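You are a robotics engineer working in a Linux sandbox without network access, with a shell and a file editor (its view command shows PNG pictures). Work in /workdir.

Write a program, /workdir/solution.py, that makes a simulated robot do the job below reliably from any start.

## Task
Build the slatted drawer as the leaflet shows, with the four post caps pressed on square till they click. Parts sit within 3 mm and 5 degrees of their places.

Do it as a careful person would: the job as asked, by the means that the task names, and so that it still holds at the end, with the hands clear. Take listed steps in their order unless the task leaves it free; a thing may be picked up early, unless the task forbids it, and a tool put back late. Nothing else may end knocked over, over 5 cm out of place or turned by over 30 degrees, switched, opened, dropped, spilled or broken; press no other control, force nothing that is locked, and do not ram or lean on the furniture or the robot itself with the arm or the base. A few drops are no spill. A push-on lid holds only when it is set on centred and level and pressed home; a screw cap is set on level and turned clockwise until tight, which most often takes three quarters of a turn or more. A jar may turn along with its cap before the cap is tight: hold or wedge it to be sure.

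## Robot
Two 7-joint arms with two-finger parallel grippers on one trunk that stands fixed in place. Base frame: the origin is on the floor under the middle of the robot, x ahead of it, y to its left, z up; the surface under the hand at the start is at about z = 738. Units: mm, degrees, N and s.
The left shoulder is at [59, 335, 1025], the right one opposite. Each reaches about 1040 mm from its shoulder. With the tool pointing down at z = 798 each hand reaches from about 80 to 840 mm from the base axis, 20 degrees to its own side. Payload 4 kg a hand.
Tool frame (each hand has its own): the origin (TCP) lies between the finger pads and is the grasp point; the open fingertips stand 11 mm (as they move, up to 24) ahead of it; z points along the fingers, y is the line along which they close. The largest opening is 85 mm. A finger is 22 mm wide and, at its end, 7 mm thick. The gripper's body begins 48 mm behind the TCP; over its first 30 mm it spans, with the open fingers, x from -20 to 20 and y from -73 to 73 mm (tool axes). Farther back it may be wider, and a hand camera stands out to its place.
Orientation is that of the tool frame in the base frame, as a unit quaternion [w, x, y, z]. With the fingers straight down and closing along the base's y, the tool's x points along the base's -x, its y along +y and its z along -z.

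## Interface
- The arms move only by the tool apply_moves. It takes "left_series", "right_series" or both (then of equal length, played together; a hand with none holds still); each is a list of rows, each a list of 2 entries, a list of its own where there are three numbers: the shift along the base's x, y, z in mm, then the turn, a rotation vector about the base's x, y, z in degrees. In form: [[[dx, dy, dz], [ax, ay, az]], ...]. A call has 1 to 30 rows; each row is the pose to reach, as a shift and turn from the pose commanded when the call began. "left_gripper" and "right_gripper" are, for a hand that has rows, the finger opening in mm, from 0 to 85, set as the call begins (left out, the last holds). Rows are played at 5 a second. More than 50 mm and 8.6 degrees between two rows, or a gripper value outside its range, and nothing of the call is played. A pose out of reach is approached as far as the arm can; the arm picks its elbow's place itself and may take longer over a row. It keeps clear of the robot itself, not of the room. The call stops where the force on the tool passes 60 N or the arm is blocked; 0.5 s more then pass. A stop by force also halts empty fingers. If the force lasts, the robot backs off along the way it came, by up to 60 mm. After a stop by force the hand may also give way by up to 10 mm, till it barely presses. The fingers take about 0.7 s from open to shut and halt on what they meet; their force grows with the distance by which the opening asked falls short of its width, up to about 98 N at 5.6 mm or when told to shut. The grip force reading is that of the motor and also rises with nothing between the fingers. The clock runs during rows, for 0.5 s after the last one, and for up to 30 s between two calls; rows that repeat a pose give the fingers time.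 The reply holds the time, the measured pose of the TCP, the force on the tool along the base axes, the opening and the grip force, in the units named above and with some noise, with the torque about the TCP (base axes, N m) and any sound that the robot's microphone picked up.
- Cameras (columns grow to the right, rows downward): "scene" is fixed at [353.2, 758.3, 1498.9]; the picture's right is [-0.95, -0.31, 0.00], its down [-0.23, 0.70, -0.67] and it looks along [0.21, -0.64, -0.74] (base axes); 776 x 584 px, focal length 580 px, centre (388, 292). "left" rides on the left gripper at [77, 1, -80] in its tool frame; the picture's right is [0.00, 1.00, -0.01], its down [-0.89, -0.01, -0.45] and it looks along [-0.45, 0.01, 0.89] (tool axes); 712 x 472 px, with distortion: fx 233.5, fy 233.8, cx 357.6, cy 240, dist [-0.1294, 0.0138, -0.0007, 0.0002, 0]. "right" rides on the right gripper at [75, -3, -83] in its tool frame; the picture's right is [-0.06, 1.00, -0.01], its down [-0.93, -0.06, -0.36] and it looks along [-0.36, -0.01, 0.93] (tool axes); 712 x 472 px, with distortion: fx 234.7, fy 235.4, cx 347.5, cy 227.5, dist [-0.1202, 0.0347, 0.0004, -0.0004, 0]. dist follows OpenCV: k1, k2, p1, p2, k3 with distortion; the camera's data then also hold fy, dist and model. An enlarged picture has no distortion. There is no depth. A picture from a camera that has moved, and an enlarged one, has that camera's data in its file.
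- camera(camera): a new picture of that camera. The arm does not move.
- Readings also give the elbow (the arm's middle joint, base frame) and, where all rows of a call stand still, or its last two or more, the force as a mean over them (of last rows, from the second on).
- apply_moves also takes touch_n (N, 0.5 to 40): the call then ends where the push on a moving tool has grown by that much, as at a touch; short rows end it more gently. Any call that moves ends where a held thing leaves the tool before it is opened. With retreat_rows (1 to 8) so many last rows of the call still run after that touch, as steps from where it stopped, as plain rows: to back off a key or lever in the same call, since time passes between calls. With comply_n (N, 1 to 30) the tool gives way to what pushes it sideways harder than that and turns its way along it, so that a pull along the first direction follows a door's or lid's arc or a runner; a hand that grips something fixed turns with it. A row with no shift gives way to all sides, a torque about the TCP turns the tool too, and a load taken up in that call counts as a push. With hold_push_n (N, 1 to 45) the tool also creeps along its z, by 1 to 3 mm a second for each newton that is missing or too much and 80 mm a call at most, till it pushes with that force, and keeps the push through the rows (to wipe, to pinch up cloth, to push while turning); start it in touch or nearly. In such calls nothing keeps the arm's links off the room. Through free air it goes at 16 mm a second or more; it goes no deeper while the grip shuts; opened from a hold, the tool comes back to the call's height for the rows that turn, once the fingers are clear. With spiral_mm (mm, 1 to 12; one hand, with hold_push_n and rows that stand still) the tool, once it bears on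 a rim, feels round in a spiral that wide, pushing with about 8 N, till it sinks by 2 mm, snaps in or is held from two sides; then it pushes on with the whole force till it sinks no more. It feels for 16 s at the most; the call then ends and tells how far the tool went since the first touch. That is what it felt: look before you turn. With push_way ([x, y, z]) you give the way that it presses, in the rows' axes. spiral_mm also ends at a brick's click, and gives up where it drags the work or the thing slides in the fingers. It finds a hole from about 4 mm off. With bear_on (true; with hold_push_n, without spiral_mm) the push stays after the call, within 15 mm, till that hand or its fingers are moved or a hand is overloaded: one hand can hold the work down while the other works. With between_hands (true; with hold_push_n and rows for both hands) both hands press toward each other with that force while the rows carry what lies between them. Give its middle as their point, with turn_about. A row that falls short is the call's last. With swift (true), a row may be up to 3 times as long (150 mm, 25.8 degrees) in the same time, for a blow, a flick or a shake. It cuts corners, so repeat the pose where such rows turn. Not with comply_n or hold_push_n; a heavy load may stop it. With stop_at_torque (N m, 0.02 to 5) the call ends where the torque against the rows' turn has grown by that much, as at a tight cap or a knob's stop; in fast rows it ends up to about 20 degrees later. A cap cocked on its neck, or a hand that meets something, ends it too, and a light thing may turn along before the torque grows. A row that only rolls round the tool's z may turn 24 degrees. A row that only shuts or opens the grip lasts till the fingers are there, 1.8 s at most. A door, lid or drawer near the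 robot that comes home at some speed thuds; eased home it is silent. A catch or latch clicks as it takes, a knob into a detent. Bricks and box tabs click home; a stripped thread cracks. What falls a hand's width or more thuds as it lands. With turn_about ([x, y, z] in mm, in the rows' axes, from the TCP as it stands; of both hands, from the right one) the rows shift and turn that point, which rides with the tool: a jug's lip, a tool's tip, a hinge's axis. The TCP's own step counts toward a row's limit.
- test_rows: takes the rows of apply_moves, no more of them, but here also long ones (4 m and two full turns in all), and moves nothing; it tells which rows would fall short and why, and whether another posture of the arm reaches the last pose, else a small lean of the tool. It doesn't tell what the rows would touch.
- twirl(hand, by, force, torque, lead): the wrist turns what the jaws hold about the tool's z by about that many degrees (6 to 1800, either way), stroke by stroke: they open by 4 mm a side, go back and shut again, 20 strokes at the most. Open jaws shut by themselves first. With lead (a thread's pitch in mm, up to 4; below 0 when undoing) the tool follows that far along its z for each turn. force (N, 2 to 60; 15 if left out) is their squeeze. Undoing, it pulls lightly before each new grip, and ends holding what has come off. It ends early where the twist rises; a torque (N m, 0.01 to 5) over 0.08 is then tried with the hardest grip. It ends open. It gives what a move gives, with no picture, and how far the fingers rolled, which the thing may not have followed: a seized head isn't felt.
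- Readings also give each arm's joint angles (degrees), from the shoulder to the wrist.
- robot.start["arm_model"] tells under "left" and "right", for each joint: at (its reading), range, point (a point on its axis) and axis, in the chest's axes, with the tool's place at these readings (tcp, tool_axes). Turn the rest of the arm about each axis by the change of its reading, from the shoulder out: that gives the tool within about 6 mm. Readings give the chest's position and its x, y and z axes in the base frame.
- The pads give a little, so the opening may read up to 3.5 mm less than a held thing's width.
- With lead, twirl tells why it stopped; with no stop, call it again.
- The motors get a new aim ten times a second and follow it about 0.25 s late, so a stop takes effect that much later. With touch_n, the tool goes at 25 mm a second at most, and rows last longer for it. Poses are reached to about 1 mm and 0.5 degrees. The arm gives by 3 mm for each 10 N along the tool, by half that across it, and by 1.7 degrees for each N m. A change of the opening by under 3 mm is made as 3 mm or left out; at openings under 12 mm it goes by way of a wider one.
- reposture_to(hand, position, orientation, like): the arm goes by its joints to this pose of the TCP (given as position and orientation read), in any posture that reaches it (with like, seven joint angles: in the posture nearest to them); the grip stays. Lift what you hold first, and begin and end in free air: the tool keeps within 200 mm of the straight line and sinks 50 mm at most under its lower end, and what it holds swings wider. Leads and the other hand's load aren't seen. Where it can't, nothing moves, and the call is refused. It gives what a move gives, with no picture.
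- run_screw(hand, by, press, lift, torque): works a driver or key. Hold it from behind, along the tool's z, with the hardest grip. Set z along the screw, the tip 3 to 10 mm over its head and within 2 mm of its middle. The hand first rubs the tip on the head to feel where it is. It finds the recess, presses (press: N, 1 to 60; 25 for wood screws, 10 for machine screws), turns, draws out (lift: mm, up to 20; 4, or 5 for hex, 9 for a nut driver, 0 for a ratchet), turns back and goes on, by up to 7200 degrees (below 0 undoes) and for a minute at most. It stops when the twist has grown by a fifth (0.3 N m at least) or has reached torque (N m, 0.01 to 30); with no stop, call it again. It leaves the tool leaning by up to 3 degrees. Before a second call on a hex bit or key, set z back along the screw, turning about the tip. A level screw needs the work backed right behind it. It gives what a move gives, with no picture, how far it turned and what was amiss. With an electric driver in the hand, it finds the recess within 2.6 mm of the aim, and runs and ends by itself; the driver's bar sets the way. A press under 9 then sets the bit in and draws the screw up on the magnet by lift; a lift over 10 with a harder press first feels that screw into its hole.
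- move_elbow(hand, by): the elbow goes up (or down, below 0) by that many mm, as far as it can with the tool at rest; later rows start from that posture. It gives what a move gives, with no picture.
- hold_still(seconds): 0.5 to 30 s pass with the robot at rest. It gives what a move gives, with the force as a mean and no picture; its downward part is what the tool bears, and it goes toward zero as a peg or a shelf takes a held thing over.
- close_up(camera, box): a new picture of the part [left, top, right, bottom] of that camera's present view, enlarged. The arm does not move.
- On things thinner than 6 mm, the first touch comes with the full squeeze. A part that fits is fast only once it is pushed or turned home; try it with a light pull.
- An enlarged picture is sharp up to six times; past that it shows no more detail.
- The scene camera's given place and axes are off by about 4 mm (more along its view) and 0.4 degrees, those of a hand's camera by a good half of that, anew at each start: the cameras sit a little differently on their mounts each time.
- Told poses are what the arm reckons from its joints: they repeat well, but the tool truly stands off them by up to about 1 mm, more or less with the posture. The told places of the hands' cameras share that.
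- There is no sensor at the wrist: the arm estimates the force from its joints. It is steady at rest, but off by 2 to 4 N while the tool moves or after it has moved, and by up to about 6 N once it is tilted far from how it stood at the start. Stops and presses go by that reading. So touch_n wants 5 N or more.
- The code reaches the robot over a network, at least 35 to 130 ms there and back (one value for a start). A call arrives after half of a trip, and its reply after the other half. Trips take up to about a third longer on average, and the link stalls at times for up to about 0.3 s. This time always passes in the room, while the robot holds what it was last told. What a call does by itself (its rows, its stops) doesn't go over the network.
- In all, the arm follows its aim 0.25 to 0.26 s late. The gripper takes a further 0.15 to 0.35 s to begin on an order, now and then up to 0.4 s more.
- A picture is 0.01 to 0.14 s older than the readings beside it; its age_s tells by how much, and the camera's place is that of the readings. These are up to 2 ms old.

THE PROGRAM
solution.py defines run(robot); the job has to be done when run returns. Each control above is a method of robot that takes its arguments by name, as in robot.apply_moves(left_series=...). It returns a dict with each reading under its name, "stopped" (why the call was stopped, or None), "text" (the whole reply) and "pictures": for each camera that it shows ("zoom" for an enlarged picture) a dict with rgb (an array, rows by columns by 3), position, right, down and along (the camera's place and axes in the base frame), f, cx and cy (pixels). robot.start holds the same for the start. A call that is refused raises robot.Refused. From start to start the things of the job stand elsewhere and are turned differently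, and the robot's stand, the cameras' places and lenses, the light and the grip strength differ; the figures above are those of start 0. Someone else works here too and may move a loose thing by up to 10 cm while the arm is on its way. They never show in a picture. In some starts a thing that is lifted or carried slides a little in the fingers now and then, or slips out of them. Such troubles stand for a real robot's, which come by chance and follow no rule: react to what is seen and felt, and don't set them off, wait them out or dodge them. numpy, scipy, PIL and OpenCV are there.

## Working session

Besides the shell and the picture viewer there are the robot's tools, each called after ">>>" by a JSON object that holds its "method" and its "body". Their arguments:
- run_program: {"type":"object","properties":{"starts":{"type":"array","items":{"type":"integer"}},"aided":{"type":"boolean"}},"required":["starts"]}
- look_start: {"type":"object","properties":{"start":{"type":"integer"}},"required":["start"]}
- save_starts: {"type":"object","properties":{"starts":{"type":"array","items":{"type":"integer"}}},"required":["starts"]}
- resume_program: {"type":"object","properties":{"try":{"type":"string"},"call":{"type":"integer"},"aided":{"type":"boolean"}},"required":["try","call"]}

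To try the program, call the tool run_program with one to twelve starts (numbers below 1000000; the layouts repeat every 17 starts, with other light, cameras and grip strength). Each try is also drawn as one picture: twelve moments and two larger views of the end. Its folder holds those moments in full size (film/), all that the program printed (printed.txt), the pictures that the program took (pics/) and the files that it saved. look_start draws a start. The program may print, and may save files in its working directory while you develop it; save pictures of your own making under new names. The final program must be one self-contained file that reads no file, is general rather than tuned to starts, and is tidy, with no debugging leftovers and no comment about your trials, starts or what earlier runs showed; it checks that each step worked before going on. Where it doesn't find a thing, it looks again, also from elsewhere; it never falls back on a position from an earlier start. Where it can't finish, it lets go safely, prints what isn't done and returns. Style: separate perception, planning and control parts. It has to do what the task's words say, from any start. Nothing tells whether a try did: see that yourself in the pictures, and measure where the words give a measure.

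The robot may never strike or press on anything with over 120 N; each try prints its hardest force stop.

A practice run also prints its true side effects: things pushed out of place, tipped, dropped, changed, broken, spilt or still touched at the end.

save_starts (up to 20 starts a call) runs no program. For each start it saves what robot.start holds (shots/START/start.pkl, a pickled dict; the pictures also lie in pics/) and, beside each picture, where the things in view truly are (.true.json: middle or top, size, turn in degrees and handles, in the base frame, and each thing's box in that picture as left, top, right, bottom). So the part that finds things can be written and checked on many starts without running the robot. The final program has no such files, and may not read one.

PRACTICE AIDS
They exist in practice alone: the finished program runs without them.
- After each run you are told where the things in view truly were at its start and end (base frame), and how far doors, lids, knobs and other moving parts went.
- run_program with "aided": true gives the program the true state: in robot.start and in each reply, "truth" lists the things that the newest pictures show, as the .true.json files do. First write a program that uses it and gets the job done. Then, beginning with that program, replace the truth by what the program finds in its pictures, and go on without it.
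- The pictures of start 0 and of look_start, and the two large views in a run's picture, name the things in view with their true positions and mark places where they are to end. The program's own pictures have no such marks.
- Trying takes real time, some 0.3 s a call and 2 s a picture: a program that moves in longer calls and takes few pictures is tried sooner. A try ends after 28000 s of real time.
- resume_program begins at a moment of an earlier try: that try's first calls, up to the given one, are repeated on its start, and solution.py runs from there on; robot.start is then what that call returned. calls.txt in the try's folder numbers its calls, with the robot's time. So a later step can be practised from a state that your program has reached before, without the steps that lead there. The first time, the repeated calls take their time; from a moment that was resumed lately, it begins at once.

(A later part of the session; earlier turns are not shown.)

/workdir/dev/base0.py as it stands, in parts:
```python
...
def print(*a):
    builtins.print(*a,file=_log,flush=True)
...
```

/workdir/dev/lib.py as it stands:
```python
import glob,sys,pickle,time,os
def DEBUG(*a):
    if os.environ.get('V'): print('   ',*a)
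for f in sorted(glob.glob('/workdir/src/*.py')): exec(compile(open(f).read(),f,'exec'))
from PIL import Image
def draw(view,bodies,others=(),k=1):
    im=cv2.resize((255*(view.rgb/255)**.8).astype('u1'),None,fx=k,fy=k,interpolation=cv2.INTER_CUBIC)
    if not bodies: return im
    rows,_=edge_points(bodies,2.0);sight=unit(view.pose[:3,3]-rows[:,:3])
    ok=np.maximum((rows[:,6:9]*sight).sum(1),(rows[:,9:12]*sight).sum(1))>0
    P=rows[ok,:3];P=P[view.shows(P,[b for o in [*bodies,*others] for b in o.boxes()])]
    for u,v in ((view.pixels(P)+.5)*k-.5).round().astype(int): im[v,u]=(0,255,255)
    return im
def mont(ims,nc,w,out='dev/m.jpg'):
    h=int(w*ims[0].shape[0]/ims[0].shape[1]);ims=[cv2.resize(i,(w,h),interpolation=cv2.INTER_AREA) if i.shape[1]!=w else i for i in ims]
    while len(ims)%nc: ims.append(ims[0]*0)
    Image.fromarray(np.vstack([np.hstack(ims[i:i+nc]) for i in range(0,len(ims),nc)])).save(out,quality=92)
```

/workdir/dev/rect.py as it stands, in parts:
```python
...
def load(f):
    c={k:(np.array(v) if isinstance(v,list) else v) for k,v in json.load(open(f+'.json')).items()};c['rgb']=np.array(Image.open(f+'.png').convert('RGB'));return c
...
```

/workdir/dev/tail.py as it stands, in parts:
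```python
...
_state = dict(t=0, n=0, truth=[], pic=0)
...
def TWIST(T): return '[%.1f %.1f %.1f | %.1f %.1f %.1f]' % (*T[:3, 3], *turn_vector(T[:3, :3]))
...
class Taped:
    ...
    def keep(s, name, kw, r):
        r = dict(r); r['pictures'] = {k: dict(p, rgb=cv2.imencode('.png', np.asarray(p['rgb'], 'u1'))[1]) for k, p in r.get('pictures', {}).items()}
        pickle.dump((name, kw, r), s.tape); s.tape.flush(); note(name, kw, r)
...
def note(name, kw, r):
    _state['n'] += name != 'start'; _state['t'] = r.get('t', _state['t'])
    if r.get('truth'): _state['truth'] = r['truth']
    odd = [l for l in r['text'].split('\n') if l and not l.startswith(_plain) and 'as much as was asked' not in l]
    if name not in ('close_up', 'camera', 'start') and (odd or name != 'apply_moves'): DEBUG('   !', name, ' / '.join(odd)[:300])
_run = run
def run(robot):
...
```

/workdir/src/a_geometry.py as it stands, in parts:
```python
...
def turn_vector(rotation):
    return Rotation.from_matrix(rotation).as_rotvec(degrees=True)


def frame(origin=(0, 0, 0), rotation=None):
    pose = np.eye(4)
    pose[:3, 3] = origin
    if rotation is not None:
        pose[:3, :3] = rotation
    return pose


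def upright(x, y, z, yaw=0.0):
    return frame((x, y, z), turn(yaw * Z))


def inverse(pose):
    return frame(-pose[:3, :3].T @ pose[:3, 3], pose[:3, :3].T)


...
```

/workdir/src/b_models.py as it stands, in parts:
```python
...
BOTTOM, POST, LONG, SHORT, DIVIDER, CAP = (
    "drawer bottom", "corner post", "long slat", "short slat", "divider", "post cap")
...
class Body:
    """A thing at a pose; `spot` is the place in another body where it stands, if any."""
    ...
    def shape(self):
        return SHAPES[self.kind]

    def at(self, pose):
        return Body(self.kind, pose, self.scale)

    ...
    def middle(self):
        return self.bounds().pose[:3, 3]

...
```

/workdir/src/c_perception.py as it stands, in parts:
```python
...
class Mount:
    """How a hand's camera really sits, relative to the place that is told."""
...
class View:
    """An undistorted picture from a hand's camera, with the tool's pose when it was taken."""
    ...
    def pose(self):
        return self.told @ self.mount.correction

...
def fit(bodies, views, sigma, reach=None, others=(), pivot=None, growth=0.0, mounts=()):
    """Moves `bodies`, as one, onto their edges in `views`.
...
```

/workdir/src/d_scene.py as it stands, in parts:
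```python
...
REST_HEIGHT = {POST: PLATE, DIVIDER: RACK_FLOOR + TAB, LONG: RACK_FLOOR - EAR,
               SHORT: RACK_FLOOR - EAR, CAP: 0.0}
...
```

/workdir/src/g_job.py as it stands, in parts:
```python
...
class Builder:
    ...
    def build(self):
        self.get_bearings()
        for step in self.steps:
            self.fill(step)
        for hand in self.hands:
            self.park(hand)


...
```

```bash
cd /workdir; cut -c1-200 runs/007_start12/log.txt | head -130; grep -v "^   [a-z]" runs/007_start4/log.txt | grep -v " find " | cut -c1-200 | head -30
```

```text
  2   10.2    ! reposture_to 
 34   45.9 bottom [452. 118. 756.] 175 0.95 0.94 0.92
 34   45.9 bottom [452. 118. 756.] 175 0.95 0.97 0.92
 34   45.9 bottom [452. 118. 756.] 175 0.95 1.0 0.94
 34   45.9 bottom [452. 118. 756.] 175 0.95 1.03 0.94
 34   45.9 bottom [452. 118. 756.] 175 0.95 1.06 0.46
 34   45.9 leaflet 0.61 [np.float64(0.81), np.float64(0.81), np.float64(0.8), np.float64(0.78), np.float64(0.87)] 1.0710551046493784 59.5197442546718
 56  102.0 calibration before touch [450.4 117.3 753.5] 0.968 top 758.4
 56  102.0 calibration 0.9672 740.7 0.87 [ 2.2  0.2 -4.9] [-0.2  0.3 -1.6] err(0.5 0.9 -0.9, 0.2 tilt 0)
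 56  102.0   track drawer bottom 0.92 [-0.6 -0.1 -0.1 | 0.1 -0.0 0.0] [0.1 0.1 0.1] 
 56  102.0 find corner post [ 502. -354.  848.] 80 0.71 0.92 [0.2 0.2]
 56  102.0 find corner post [ 512. -300.  848.] 70 0.7 0.92 [0.2 0.2]
 56  102.0 find corner post [ 532. -190.  848.] 80 0.67 0.93 [0.2 0.2]
 56  102.0 find corner post [ 522. -246.  848.] 80 0.62 0.93 [0.2 0.2]
 56  102.0 find divider [738. 382. 840.] 106 0.57 0.84 [0.2 0.3]
 56  102.0 find long slat [456. 366. 792.] 114 0.73 0.85 [0.2 0.1]
 56  102.0 find long slat [516. 394. 792.] 116 0.73 0.86 [0.2 0.2]
 56  102.0 find long slat [486. 380. 792.] 114 0.73 0.89 [0.2 0.2]
 56  102.0 find long slat [426. 354. 792.] 114 0.72 0.85 [0.2 0.1]
 56  102.0 find short slat [644. 358. 792.] 105 0.67 0.8 [0.2 0.2]
 56  102.0 find short slat [612. 350. 792.] 105 0.65 0.87 [0.2 0.2]
 56  102.0 find short slat [676. 366. 792.] 105 0.64 0.85 [0.2 0.2]
 56  102.0 find short slat [708. 374. 792.] 105 0.57 0.82 [0.2 0.3]
 56  102.0 find post cap [ 276. -128.  754.] 20 0.6 0.99 [0.3 0.2]
 56  102.0 find post cap [ 512. -436.  754.] 70 0.53 0.93 [0.3 0.2]
 56  102.0 find post cap [406. -68. 754.] 30 0.51 0.91 [0.2 0.2]
 56  102.0 find post cap [ 312. -304.  754.] 40 0.48 0.99 [0.3 0.2]
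 56  102.0 fixture post holder 4.91 [-88.4  -0.3  18. ] [-30.1  -0.3  18.4] [86.4 -0.1 18.3] [27.7  0.1 18.1]
 56  102.0 fixture long rack 4.9 [-0.7 17.  12.3] [ -0.7 -51.3  13. ] [ -0.5 -17.4  12.6] [-0.7 51.1 11.8]
 56  102.0 fixture short rack 5.87 [ -0.4 -68.6  26.4] [-0.2 33.7 12.1] [ 0.1 67.7 12.2] [-0.2 -0.2 11.9] [ -0.3 -34.1  12.1]
 56  102.0 stock 
   drawer bottom err(-0.1 0.8 -1.0, 0.2 tilt 0) 
   leaflet at(787 -71 852, -17) 
   corner post err(-0.7 -1.0 0.1, -0.1 tilt 0) 
   corner post err(-0.4 -0.5 0.4, -0.4 tilt 0) 
   corner post err(0.3 -0.8 0.1, -0.6 tilt 0) 
   corner post err(-0.4 -0.5 0.1, -0.8 tilt 0) 
   divider err(1.2 -0.7 -1.3, -0.1 tilt 0) 
   long slat err(1.7 -0.4 0.4, -0.1 tilt 0) 
   long slat err(1.5 -0.6 1.2, -0.1 tilt 0) 
   long slat err(1.6 -0.2 0.8, -0.2 tilt 0) 
   long slat err(0.7 -0.4 -0.1, -0.1 tilt 0) 
   short slat err(0.6 0.0 0.2, -0.3 tilt 0) 
   short slat err(0.8 -0.2 0.3, -0.2 tilt 0) 
   short slat err(0.3 -0.6 0.0, -0.3 tilt 0) 
   short slat err(1.0 -0.2 0.3, -0.3 tilt 0) 
   post cap at(273 -129 747, 23) 
   post cap err(-0.8 -0.1 -0.1, -0.4 tilt 0) 
   post cap err(0.6 -0.4 -1.0, 0.0 tilt 0) 
   post cap at(310 -304 748, 44) 
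   post holder at(517 -272 749, 79) 
   long rack at(471 374 754, 115) 
   short rack at(677 366 754, 105)
 56  102.0 TRANSFER corner post left tilt 10 cost 2.4 seat [-116.  -71.    0.]
 59  126.4   track post holder 0.96 [2.3 0.4 0.5 | 0.0 0.1 0.1] [0.1 0.1 0.4] 
 59  126.4   pinpoint corner post 0.92 [0.1 0.1 0.0 | -0.0 0.0 -0.1] [0.1 0.2] err(2.6 -0.3 0.8, -0.6 tilt 0)
 62  132.4   gripped corner post 25.7 25.1 47.0
 66  142.2   load corner post 0.87 [0.7 -1.6 0.8 | -0.3 -0.8 -0.0] [0.7 0.1 0.9 0.2 0.3 0.3]  err(-2.2 1.9 0.7, 0.3 tilt 2)
 66  142.2   track drawer bottom 0.94 [-3.5 2.4 0.3 | -0.0 0.0 0.0] [0.1 0.1 0.2] 
 68  145.8   inserted corner post short by -1.9 [-0.1  0. ] [-0.7, 0.7, 5.0]
 71  149.2   track drawer bottom 0.92 [1.4 1.4 0.2 | -0.1 -0.2 0.1] [0.1 0.1 0.2] 
 71  149.2   placed corner post 0.98 [0.3 0.9 -3.1 | -0.2 0.1 -0.3] err(-2.6 3.4 1.6, 0.3 tilt 0)
 71  149.2 TRANSFER corner post right tilt 0 cost 0.9 seat [-116.   71.    0.]
 75  162.5   track post holder 0.97 [-0.9 0.3 -0.1 | 0.2 -0.0 -0.1] [0.2 0.  0.2] 
 75  162.5   pinpoint corner post 0.97 [-0.2 -0.3 -0.0 | -0.0 0.0 -0.2] [0.2 0.1] err(1.1 -0.2 0.7, -0.5 tilt 0)
 78  168.5   gripped corner post 25.7 25.1 46.6
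 82  178.3   load corner post 0.94 [0.0 -1.2 1.1 | -0.5 -0.7 -0.1] [0.6 0.1 0.6 0.1 0.4 0.3]  err(-0.7 -0.3 0.1, -0.8 tilt 1)
 82  178.3   track drawer bottom 0.98 [2.5 -3.0 -0.5 | -0.0 0.0 -0.1] [0.1 0.1 0.2] 
 84  181.7   inserted corner post short by -2.3 [-0.2  0.5] [-0.7, 0.0, 3.6]
 87  184.9   track drawer bottom 0.89 [0.2 -0.1 -0.5 | -0.0 -0.1 0.1] [0.1 0.2 0.2] 
 87  184.9   placed corner post 0.99 [0.1 0.4 -2.2 | 0.2 0.6 0.0] err(-1.2 -1.7 1.1, -0.6 tilt 0)
 87  184.9 TRANSFER corner post right tilt 0 cost 0.8 seat [116. -71.   0.]
 89  191.3   track post holder 0.95 [-0.3 -0.9 1.0 | -0.1 0.1 -0.1] [0.1 0.1 0.3] 
 89  191.3   pinpoint corner post 0.93 [0.0 1.5 0.0 | -0.0 0.0 -0.1] [0.2 0.1] err(0.8 0.2 1.0, -0.2 tilt 0)
 92  197.3   gripped corner post 25.1 25.1 46.7
 96  207.0   load corner post 0.98 [0.6 -0.9 -0.2 | -0.1 -0.9 -0.0] [0.6 0.1 0.7 0.2 0.3 0.3]  err(-0.2 0.1 -0.1, 0.4 tilt 1)
 96  207.0   track drawer bottom 0.95 [-0.6 0.2 -0.5 | -0.1 0.1 0.0] [0.1 0.1 0.2] 
 98  210.4   inserted corner post short by -0.5 [ 0.4 -0.2] [-1.2, -1.2, 3.1]
101  214.0   track drawer bottom 0.93 [1.0 1.1 -0.6 | -0.1 0.3 -0.5] [0.1 0.1 0.2] 
101  214.0   placed corner post 0.99 [1.0 0.5 -1.6 | 0.2 0.2 -0.6] err(-1.4 0.5 0.4, 0.9 tilt 0)
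101  214.0 TRANSFER corner post right tilt 0 cost 0.8 seat [116.  71.   0.]
103  218.3   track post holder 0.95 [-0.7 1.8 1.2 | -0.4 0.2 0.2] [0.1 0.1 0.2] 
103  218.3   pinpoint corner post 0.95 [0.6 0.0 -0.0 | 0.0 0.0 1.0] [0.1 0.2] err(0.9 0.0 1.6, 0.3 tilt 0)
106  224.3   gripped corner post 25.1 25.1 46.8
109  231.1   load corner post 0.94 [-1.7 -1.3 2.0 | 0.0 -0.6 -0.1] [0.6 0.1 0.7 0.2 0.4 0.3]  err(0.2 1.0 0.8, -0.3 tilt 0)
109  231.1   track drawer bottom 0.96 [0.0 -0.2 -0.3 | -0.0 -0.0 0.1] [0.1 0.2 0.3] 
111  234.4   inserted corner post short by -2.3 [ 0.2 -0.1] [-0.3, -0.3, 4.8]
114  237.9   track drawer bottom 0.9 [0.4 -0.4 -0.5 | -0.0 0.1 0.1] [0.1 0.2 0.3] 
114  237.9   placed corner post 0.97 [0.4 0.4 -2.1 | -0.5 -0.3 0.1] err(-1.0 -1.1 1.0, 0.2 tilt 0)
114  237.9 TRANSFER short slat left tilt 0 cost 3.1 seat [116.   0.   0.]
118  251.5   track short rack 0.95 [-4.9 1.4 -0.2 | -0.0 -0.2 0.0] [0.1 0.1 0.1] 
118  251.5   pinpoint short slat 0.99 [-0.0 0.1 -0.0 | -0.0 -0.0 0.0] [0.3 0.1] err(-4.2 1.3 0.2, -0.1 tilt 0)
121  257.0   gripped short slat 7.6 7.7 46.4
125  266.7   load short slat 0.94 [2.6 -1.4 -4.4 | -0.0 2.3 -0.1] [0.4 0.2 0.7 0.3 0.5 0.2]  err(-0.6 -0.9 -0.3, 0.5 tilt 0)
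125  266.7   track drawer bottom 0.9 [1.7 0.8 0.0 | 0.2 0.2 -0.0] [0.1 0.1 0.2] 
127  269.5   inserted short slat short by 88.6 [0.5 0.1] [0.2, -0.2, 1.7]
129  270.7   load short slat 0.94 [-0.6 -0.3 0.7 | 0.0 -0.2 0.1] [0.7 0.2 1.  0.3 0.7 0.2]  err(0.5 -4.4 3.7, 0.3 tilt 2)
129  270.7   track drawer bottom 0.91 [0.0 0.1 -0.4 | 0.1 0.0 0.0] [0.1 0.1 0.2] 
131  273.5   inserted short slat short by 87.8 [ 0.4 -0.7] [0.3, 0.5, 1.6]
133  274.7   load short slat 0.93 [0.2 -0.2 0.1 | 0.0 0.0 0.1] [0.7 0.2 0.9 0.3 0.6 0.2]  err(1.3 -3.0 3.5, 0.1 tilt 2)
133  274.7   track drawer bottom 0.91 [0.1 -0.2 -0.6 | 0.0 0.0 -0.0] [0.1 0.1 0.2] 
135  277.5   inserted short slat short by 88.0 [ 0.4 -0.7] [0.0, 1.1, 0.7]
136  278.7 Traceback (most recent call last):
  File "solution.py", line 1619, in run
    try: _run(Taped(robot))
         ~~~~^^^^^^^^^^^^^^
  File "solution.py", line 1577, in run
    Builder(robot).build()
    ~~~~~~~~~~~~~~~~~~~~^^
  File "solution.py", line 1571, in build
    self.fill(step)
    ~~~~~~~~~^^^^^^
  File "solution.py", line 1566, in fill
    self.transfer(max(ways, key=lambda way: way.cost))
    ~~~~~~~~~~~~~^^^^^^^^^^^^^^^^^^^^^^^^^^^^^^^^^^^^^
  File "solution.py", line 1507, in transfer
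    self.insert(hand, way.spot)
    ~~~~~~~~~~~^^^^^^^^^^^^^^^^
  File "solution.py", line 1492, in insert
    raise Trouble(f"a {spot.kind} does not go in")
<run_path>.Trouble: a short slat does not go in

136  278.7 END cpu 23
  3   10.3    ! reposture_to 
 34   40.7 bottom [390. -56. 756.] 87 0.99 0.94 0.48
 34   40.7 bottom [390. -56. 756.] 87 0.99 0.97 0.49
 34   40.7 bottom [390. -56. 756.] 87 0.99 1.0 0.75
 34   40.7 bottom [390. -56. 756.] 87 0.99 1.03 0.88
 34   40.7 bottom [390. -56. 756.] 87 0.99 1.06 0.9
 34   40.7 leaflet 0.92 [np.float64(0.74), np.float64(0.88), np.float64(0.9), np.float64(0.72), np.float64(0.7)] 0.9845202618452604 59.85081451701186
 55   92.5 calibration before touch [390.  -53.6 763. ] 1.0528 top 761.7
 55   92.5 calibration 1.055 742.7 0.94 [2.8 0.2 0.7] [ 0.2 -2.2  2. ] err(0.3 -0.4 -0.3, 0.1 tilt 0)
 55   92.5   track drawer bottom 0.93 [0.0 -0.0 0.1 | -0.0 -0.1 -0.0] [0.1 0.1 0.1] 
 55   92.5 fixture post holder 1.22 [87.4 -3.6 18.3]
 55   92.5 fixture long rack 4.78 [-0.3 51.4 11.8] [-0.5 17.5 11.9] [ -0.4 -16.6  11.8] [ -0.4 -50.7  11.7]
 55   92.5 fixture short rack 5.8 [  0.2 -68.4  26.9] [-0.1 34.2 11.8] [-0.  68.3 11.8] [-0.   0.4 11.8] [  0.1 -34.   11.8]
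 55   92.5 stock 
 55   92.5 TRANSFER corner post right tilt 0 cost 1.6 seat [-116.   71.    0.]
 59  123.0   track post holder 0.17 [3.7 -4.2 -0.2 | -0.0 0.0 -0.2] [0.5 0.3 0.6] 
 59  123.0 Traceback (most recent call last):
  File "solution.py", line 1619, in run
    try: _run(Taped(robot))
         ~~~~^^^^^^^^^^^^^^
  File "solution.py", line 1577, in run
    Builder(robot).build()
    ~~~~~~~~~~~~~~~~~~~~^^
  File "solution.py", line 1571, in build
    self.fill(step)
    ~~~~~~~~~^^^^^^
  File "solution.py", line 1566, in fill
    self.transfer(max(ways, key=lambda way: way.cost))
    ~~~~~~~~~~~~~^^^^^^^^^^^^^^^^^^^^^^^^^^^^^^^^^^^^^
  File "solution.py", line 1504, in transfer
```

```bash
cd /workdir && cat > dev/replay.py <<'EOF'
# usage: replay.py RUN [call numbers to draw,...]  -> re-runs src against the taped replies
exec(open('/workdir/dev/lib.py').read())
_t=open('/workdir/dev/tail.py').read();exec(_t[:_t.index('_run = run')])
def load_tape(run):
    T=[];f=open(f'/workdir/runs/{run}/tape.pkl','rb')
    while True:
        try: T.append(pickle.load(f))
        except EOFError: return T
def decode(r):
    r=dict(r);r['pictures']={k:dict(p,rgb=cv2.imdecode(p['rgb'],1)) for k,p in r['pictures'].items()};return r
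class End(BaseException): pass
class Fake:
    class Refused(Exception): pass
    def __init__(s,run): s.T=load_tape(run);s.start=decode(s.T[0][2]);s.i=0;_state['n']=0;s.stop=len(s.T)-1
    def __getattr__(s,name):
        def call(**kw):
            s.i+=1
            if s.i>s.stop: raise End('tape ended')
            n,k,r=s.T[s.i]
            if n!=name: raise End(f'diverged at {s.i}: {n} vs {name}')
            if isinstance(r,str): raise s.Refused(r)
            note(n,k,r);return decode(r)
        return call
IMS=[];WANT=set()
def SHOW(views,bodies,motion,screens=()):
    if _state['n'] in WANT:
        for v in views[:2]:
            im=draw(v,[b.at(motion@b.pose) for b in bodies],screens);k=712/max(im.shape[:2]);im=cv2.resize(im,None,fx=k,fy=k) if k!=1 else im
            c=np.zeros((712,712,3),'u1');c[:im.shape[0],:im.shape[1]]=im[:712,:712];cv2.putText(c,'%d %s'%(_state['n'],bodies[0].kind),(5,20),0,.7,(255,0,0),2);IMS.append(c)
    return ''
_log=sys.stdout
if sys.argv[0].endswith('replay.py'):
    R=Fake(sys.argv[1]);WANT=set(eval(sys.argv[2]+',')) if len(sys.argv)>2 else set()
    if WANT: R.stop=max(WANT)
    B=Builder(R)
    try: B.build()
    except (End,Trouble) as e: print('END',e)
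    if IMS: mont(IMS,min(len(IMS),3 if len(IMS)!=4 else 2),600 if len(IMS)>2 else 712)
EOF
python3 dev/replay.py 007_start12 59,66,118,125 | tail -2
```

```text
125  266.7   track drawer bottom 0.9 [1.7 0.8 0.0 | 0.2 0.2 -0.0] [0.1 0.1 0.2] 
END tape ended
```

View /workdir/dev/m.jpg

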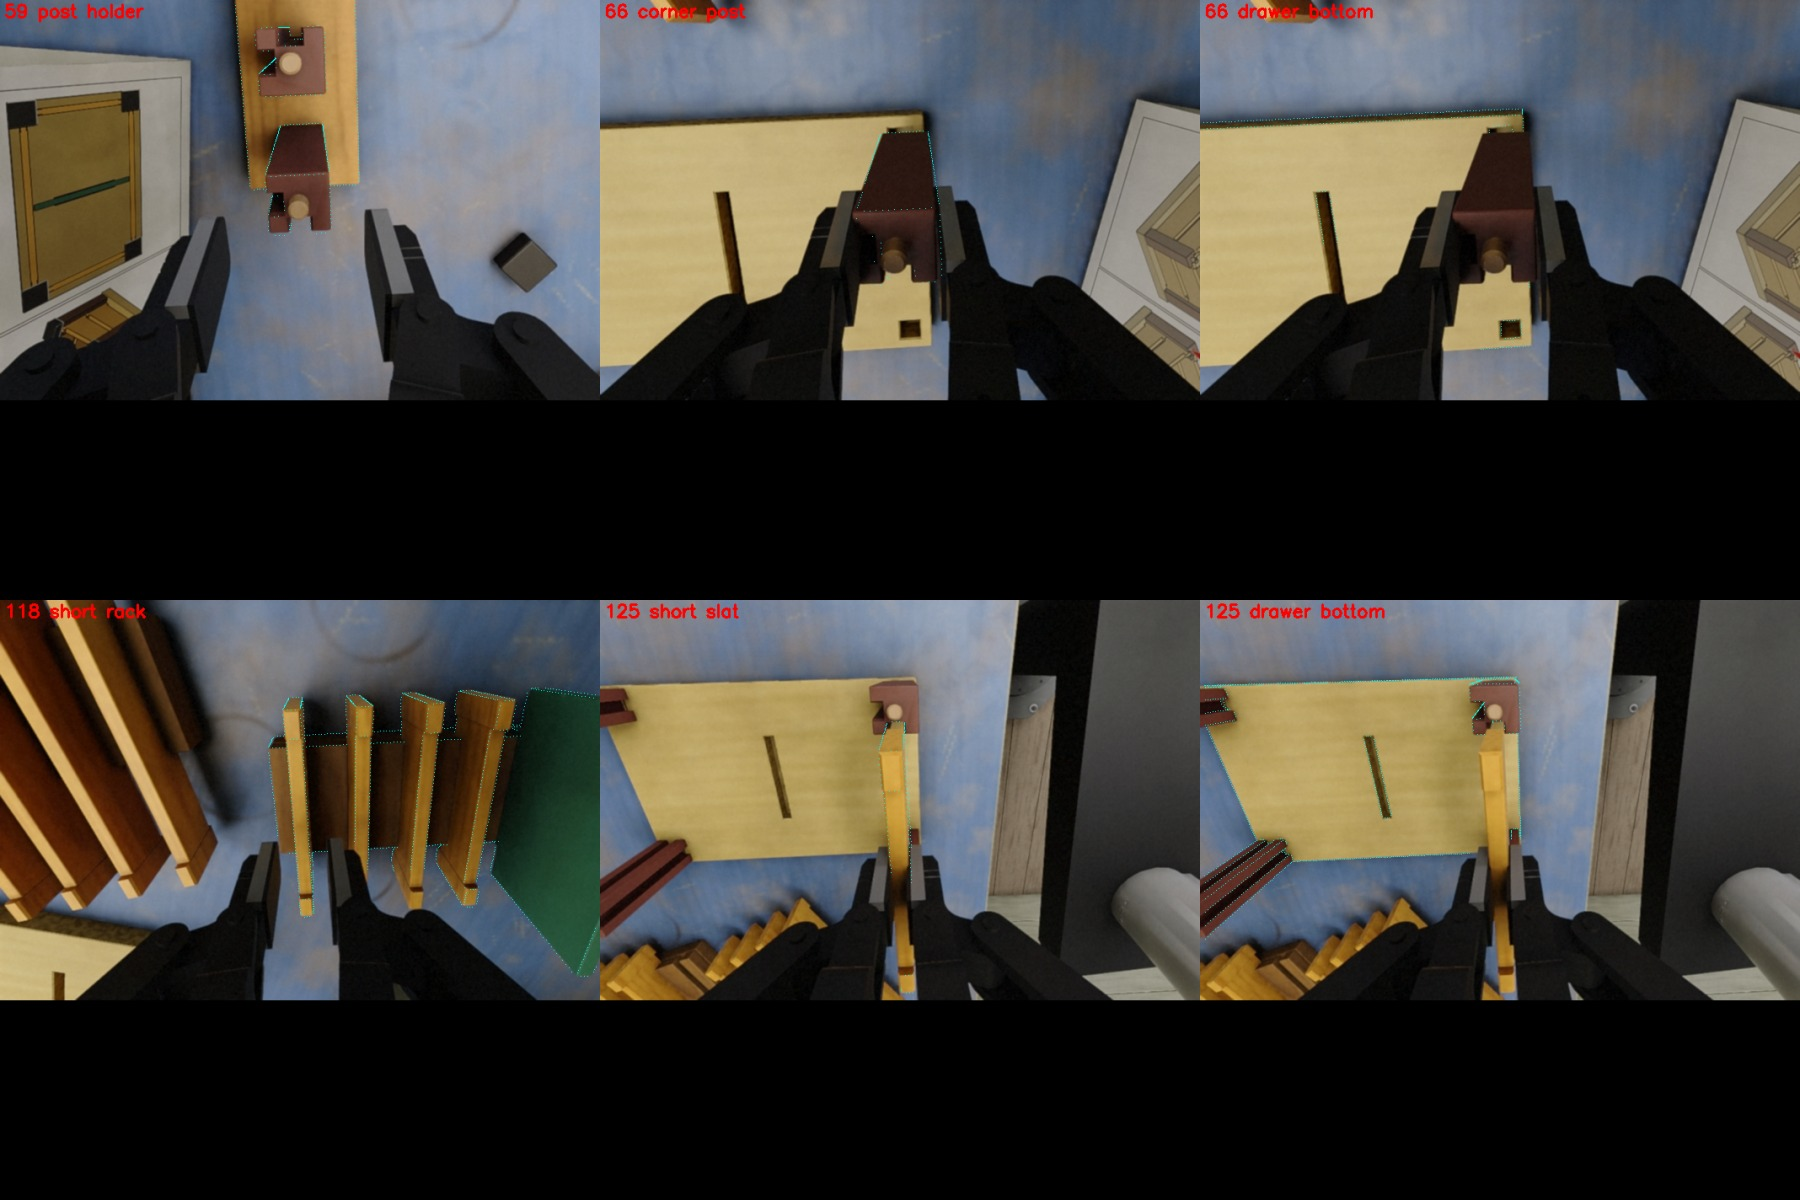

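```bash
cd /workdir && cat > dev/t4.py <<'EOF'
# per-view camera error against the true start scene
exec(open('dev/replay.py').read())
def views_of(run):
    T=load_tape(run);last=T[0][2];V=[];M=dict(left=Mount(),right=Mount())
    for i,(n,k,r) in enumerate(T):
        if isinstance(r,str): continue
        if n=='close_up':
            s=k['camera'];w,x,y,z=last[s+'_orientation']
            v=View(decode(r)['pictures']['zoom'],M[s],frame(last[s+'_position'],Rotation.from_quat([x,y,z,w]).as_matrix()),last[s+'_finger_gap']);v.side=s;v.i=i;v.truth=r.get('truth');v.J=last[s+'_joint angles'];v.gap=last[s+'_finger_gap'];v.r=r;v.box=k['box'];V.append(v)
        elif 'left_position' in r: last=r
    return V,M,T
def true_bodies(V):
    T={}
    for v in V:
        for t in v.truth: T[(t['name'],tuple(t['centre']))]=t
    b=[t for t in T.values() if t['name']==BOTTOM][0];s=sum(b['size'][:2])/430;B=[]
    for t in T.values():
        o=Body(t['name'],upright(0,0,0,t['yaw']),s);o.pose[:3,3]=t['centre']-o.middle();B.append(o)
    tz=np.mean([o.pose[2,3]-s*REST_HEIGHT.get(o.kind,18) for o in B])
    for o in B:o.pose[2,3]=tz+s*REST_HEIGHT.get(o.kind,18)
    return B,s,tz
if sys.argv[0].endswith('t4.py'):
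    V,M,T=views_of(sys.argv[1]);B,s,tz=true_bodies(V[:16]);print(s,tz)
    for v in V[:26]:
        piv=frame(v.pose[:3,3],v.tool[:3,:3])
        r=fit(B,[v],(4,4,4,.5,.5,.5),(4,4,4,0,0,0),(),piv)
        print(v.side[0],v.i,np.round(v.tool[:3,3]),'err',TWIST(inverse(piv)@inverse(r.motion)@piv),np.round(turn_vector((inverse(piv)@inverse(r.motion)@piv)[:3,:3]),2),round(r.support,2),np.round(r.spread[:3],1),'cam',TWIST(inverse(v.tool)@v.told),v.focal)
EOF
python3 dev/t4.py 007_start12
```

```text
0.9697674418604652 740.7234593023256
l 4 [ 440.  520. 1070.] err [0.2 4.6 -4.4 | 0.2 0.2 -0.2] [ 0.23  0.21 -0.2 ] 0.82 [1.  0.7 0.5] cam [84.4 2.8 -84.3 | -19.0 -15.7 91.0] 235.0
l 6 [ 441.  380. 1070.] err [-0.4 4.7 -5.0 | 0.3 0.3 -0.1] [ 0.26  0.33 -0.12] 0.87 [0.8 0.6 0.3] cam [84.1 2.6 -84.6 | -19.0 -15.7 91.1] 235.0
l 8 [ 440.  235. 1070.] err [-0.2 5.9 -5.2 | 0.4 0.3 -0.1] [ 0.36  0.33 -0.07] 0.92 [0.6 0.5 0.2] cam [84.1 2.3 -84.4 | -19.0 -15.7 91.0] 235.0
l 10 [ 440.   89. 1069.] err [1.8 4.5 -5.3 | 0.1 0.2 -0.1] [ 0.08  0.16 -0.11] 0.91 [0.7 0.5 0.4] cam [84.1 2.5 -84.4 | -19.0 -15.7 91.0] 235.0
l 12 [ 590.  110. 1070.] err [1.9 3.3 -4.1 | -0.1 0.1 -0.1] [-0.07  0.08 -0.1 ] 0.92 [0.8 0.8 0.5] cam [84.4 2.7 -84.2 | -19.0 -15.7 91.1] 235.0
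l 14 [ 600.  250. 1070.] err [-0.4 5.0 -5.3 | 0.2 0.3 -0.1] [ 0.24  0.33 -0.12] 0.87 [0.6 0.6 0.3] cam [84.7 2.6 -84.6 | -19.1 -15.7 91.1] 235.0
l 16 [ 600.  391. 1070.] err [-0.4 5.2 -5.3 | 0.3 0.3 -0.1] [ 0.27  0.31 -0.14] 0.85 [0.6 0.6 0.2] cam [84.7 2.5 -84.4 | -18.9 -15.7 91.1] 235.0
l 18 [ 580.  520. 1069.] err [1.6 5.0 -5.3 | 0.3 -0.0 -0.1] [ 0.26 -0.02 -0.11] 0.84 [0.9 0.8 0.3] cam [84.3 2.6 -84.4 | -18.9 -15.7 91.1] 235.0
r 19 [ 440. -520. 1070.] err [3.7 2.7 -2.3 | 0.2 -0.5 -0.0] [ 0.19 -0.45 -0.03] 0.95 [1.3 1.3 1.1] cam [81.1 -2.7 -82.5 | -18.7 -21.9 94.3] 265.2
r 22 [ 440. -379. 1070.] err [1.2 3.2 -2.2 | 0.2 -0.1 -0.2] [ 0.24 -0.11 -0.24] 0.94 [0.8 0.9 0.5] cam [81.0 -2.5 -82.4 | -18.7 -21.9 94.3] 265.2
r 24 [ 440. -234. 1070.] err [-0.5 1.8 -2.2 | 0.1 0.2 -0.2] [ 0.08  0.17 -0.19] 0.95 [0.9 1.1 0.4] cam [81.0 -2.3 -82.3 | -18.7 -21.9 94.3] 265.2
r 26 [ 440.  -90. 1070.] err [-2.1 4.4 -1.1 | 0.3 0.2 -0.1] [ 0.32  0.19 -0.07] 0.92 [0.9 1.  0.3] cam [80.8 -2.8 -82.7 | -18.7 -21.8 94.3] 265.2
r 28 [ 590. -111. 1070.] err [-2.3 3.5 0.9 | 0.4 0.1 0.3] [0.4  0.1  0.25] 0.87 [1.5 0.8 0.6] cam [81.2 -2.7 -82.2 | -18.8 -21.8 94.3] 265.2
r 30 [ 600. -250. 1070.] err [1.1 0.5 -2.2 | -0.2 -0.0 -0.1] [-0.18 -0.04 -0.09] 0.93 [0.7 0.8 0.5] cam [81.1 -2.6 -82.8 | -18.7 -21.9 94.3] 265.2
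r 32 [ 600. -391. 1070.] err [1.2 0.8 -1.0 | -0.1 -0.1 -0.1] [-0.11 -0.08 -0.08] 0.92 [0.8 1.  0.5] cam [81.2 -2.7 -82.7 | -18.7 -21.9 94.2] 265.2
r 34 [ 580. -520. 1070.] err [2.9 0.6 -0.6 | -0.2 -0.2 -0.3] [-0.16 -0.24 -0.25] 0.95 [1.3 1.4 1.1] cam [81.2 -2.7 -82.8 | -18.8 -21.7 94.3] 265.2
r 36 [451. 119. 922.] err [0.7 1.1 -2.2 | -0.1 -0.1 -0.1] [-0.08 -0.06 -0.06] 0.86 [0.2 0.2 0.1] cam [81.4 -2.8 -82.3 | -18.7 -21.8 94.2] 363.5
r 38 [450. 119. 923.] err [0.2 1.3 -2.2 | -0.1 0.0 0.2] [-0.13  0.02  0.17] 0.91 [0.4 0.3 0.2] cam [81.3 -2.8 -82.4 | -18.8 -22.0 94.2] 400.7
r 40 [451. 118. 922.] err [3.3 -0.7 -0.5 | -0.6 -0.6 -0.2] [-0.56 -0.59 -0.15] 0.89 [0.6 0.5 0.4] cam [81.3 -2.9 -82.9 | -18.7 -21.8 94.3] 400.9
r 42 [450. 118. 922.] err [0.4 0.3 -2.5 | -0.2 0.1 0.0] [-0.18  0.12  0.  ] 0.88 [0.4 0.3 0.2] cam [81.1 -2.8 -82.4 | -18.8 -21.8 94.3] 432.3
l 45 [450. 118. 922.] err [-0.6 4.5 -4.9 | 0.3 0.1 -0.0] [ 0.26  0.06 -0.03] 0.85 [0.4 0.2 0.1] cam [84.7 2.4 -84.7 | -18.9 -15.7 91.0] 329.3
l 47 [451. 118. 923.] err [0.4 3.1 -5.1 | 0.1 0.3 -0.0] [ 0.1   0.32 -0.02] 0.89 [0.4 0.3 0.1] cam [84.1 2.9 -84.5 | -18.9 -15.7 91.1] 380.4
l 49 [451. 118. 923.] err [-0.1 6.1 -5.7 | 0.1 0.6 -0.0] [ 0.11  0.57 -0.02] 0.85 [0.5 0.4 0.3] cam [84.3 2.2 -84.3 | -19.1 -15.7 91.1] 409.9
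l 51 [451. 118. 922.] err [1.3 6.6 -4.7 | 0.1 -0.4 0.2] [ 0.06 -0.43  0.16] 0.87 [0.4 0.4 0.2] cam [84.5 2.6 -84.5 | -18.9 -15.7 91.1] 491.4
r 54 [415. 122. 806.] err [1.3 0.7 -2.0 | -0.3 -0.1 0.0] [-0.26 -0.09  0.  ] 0.9 [0.2 0.3 0.1] cam [81.3 -2.7 -82.7 | -18.8 -21.8 94.3] 265.2
l 59 [ 532. -188.  903.] err [1.5 5.1 -6.2 | 0.1 0.2 -0.0] [ 0.11  0.18 -0.02] 0.96 [0.4 0.4 0.6] cam [84.1 2.5 -84.5 | -19.0 -15.7 91.0] 499.2
```

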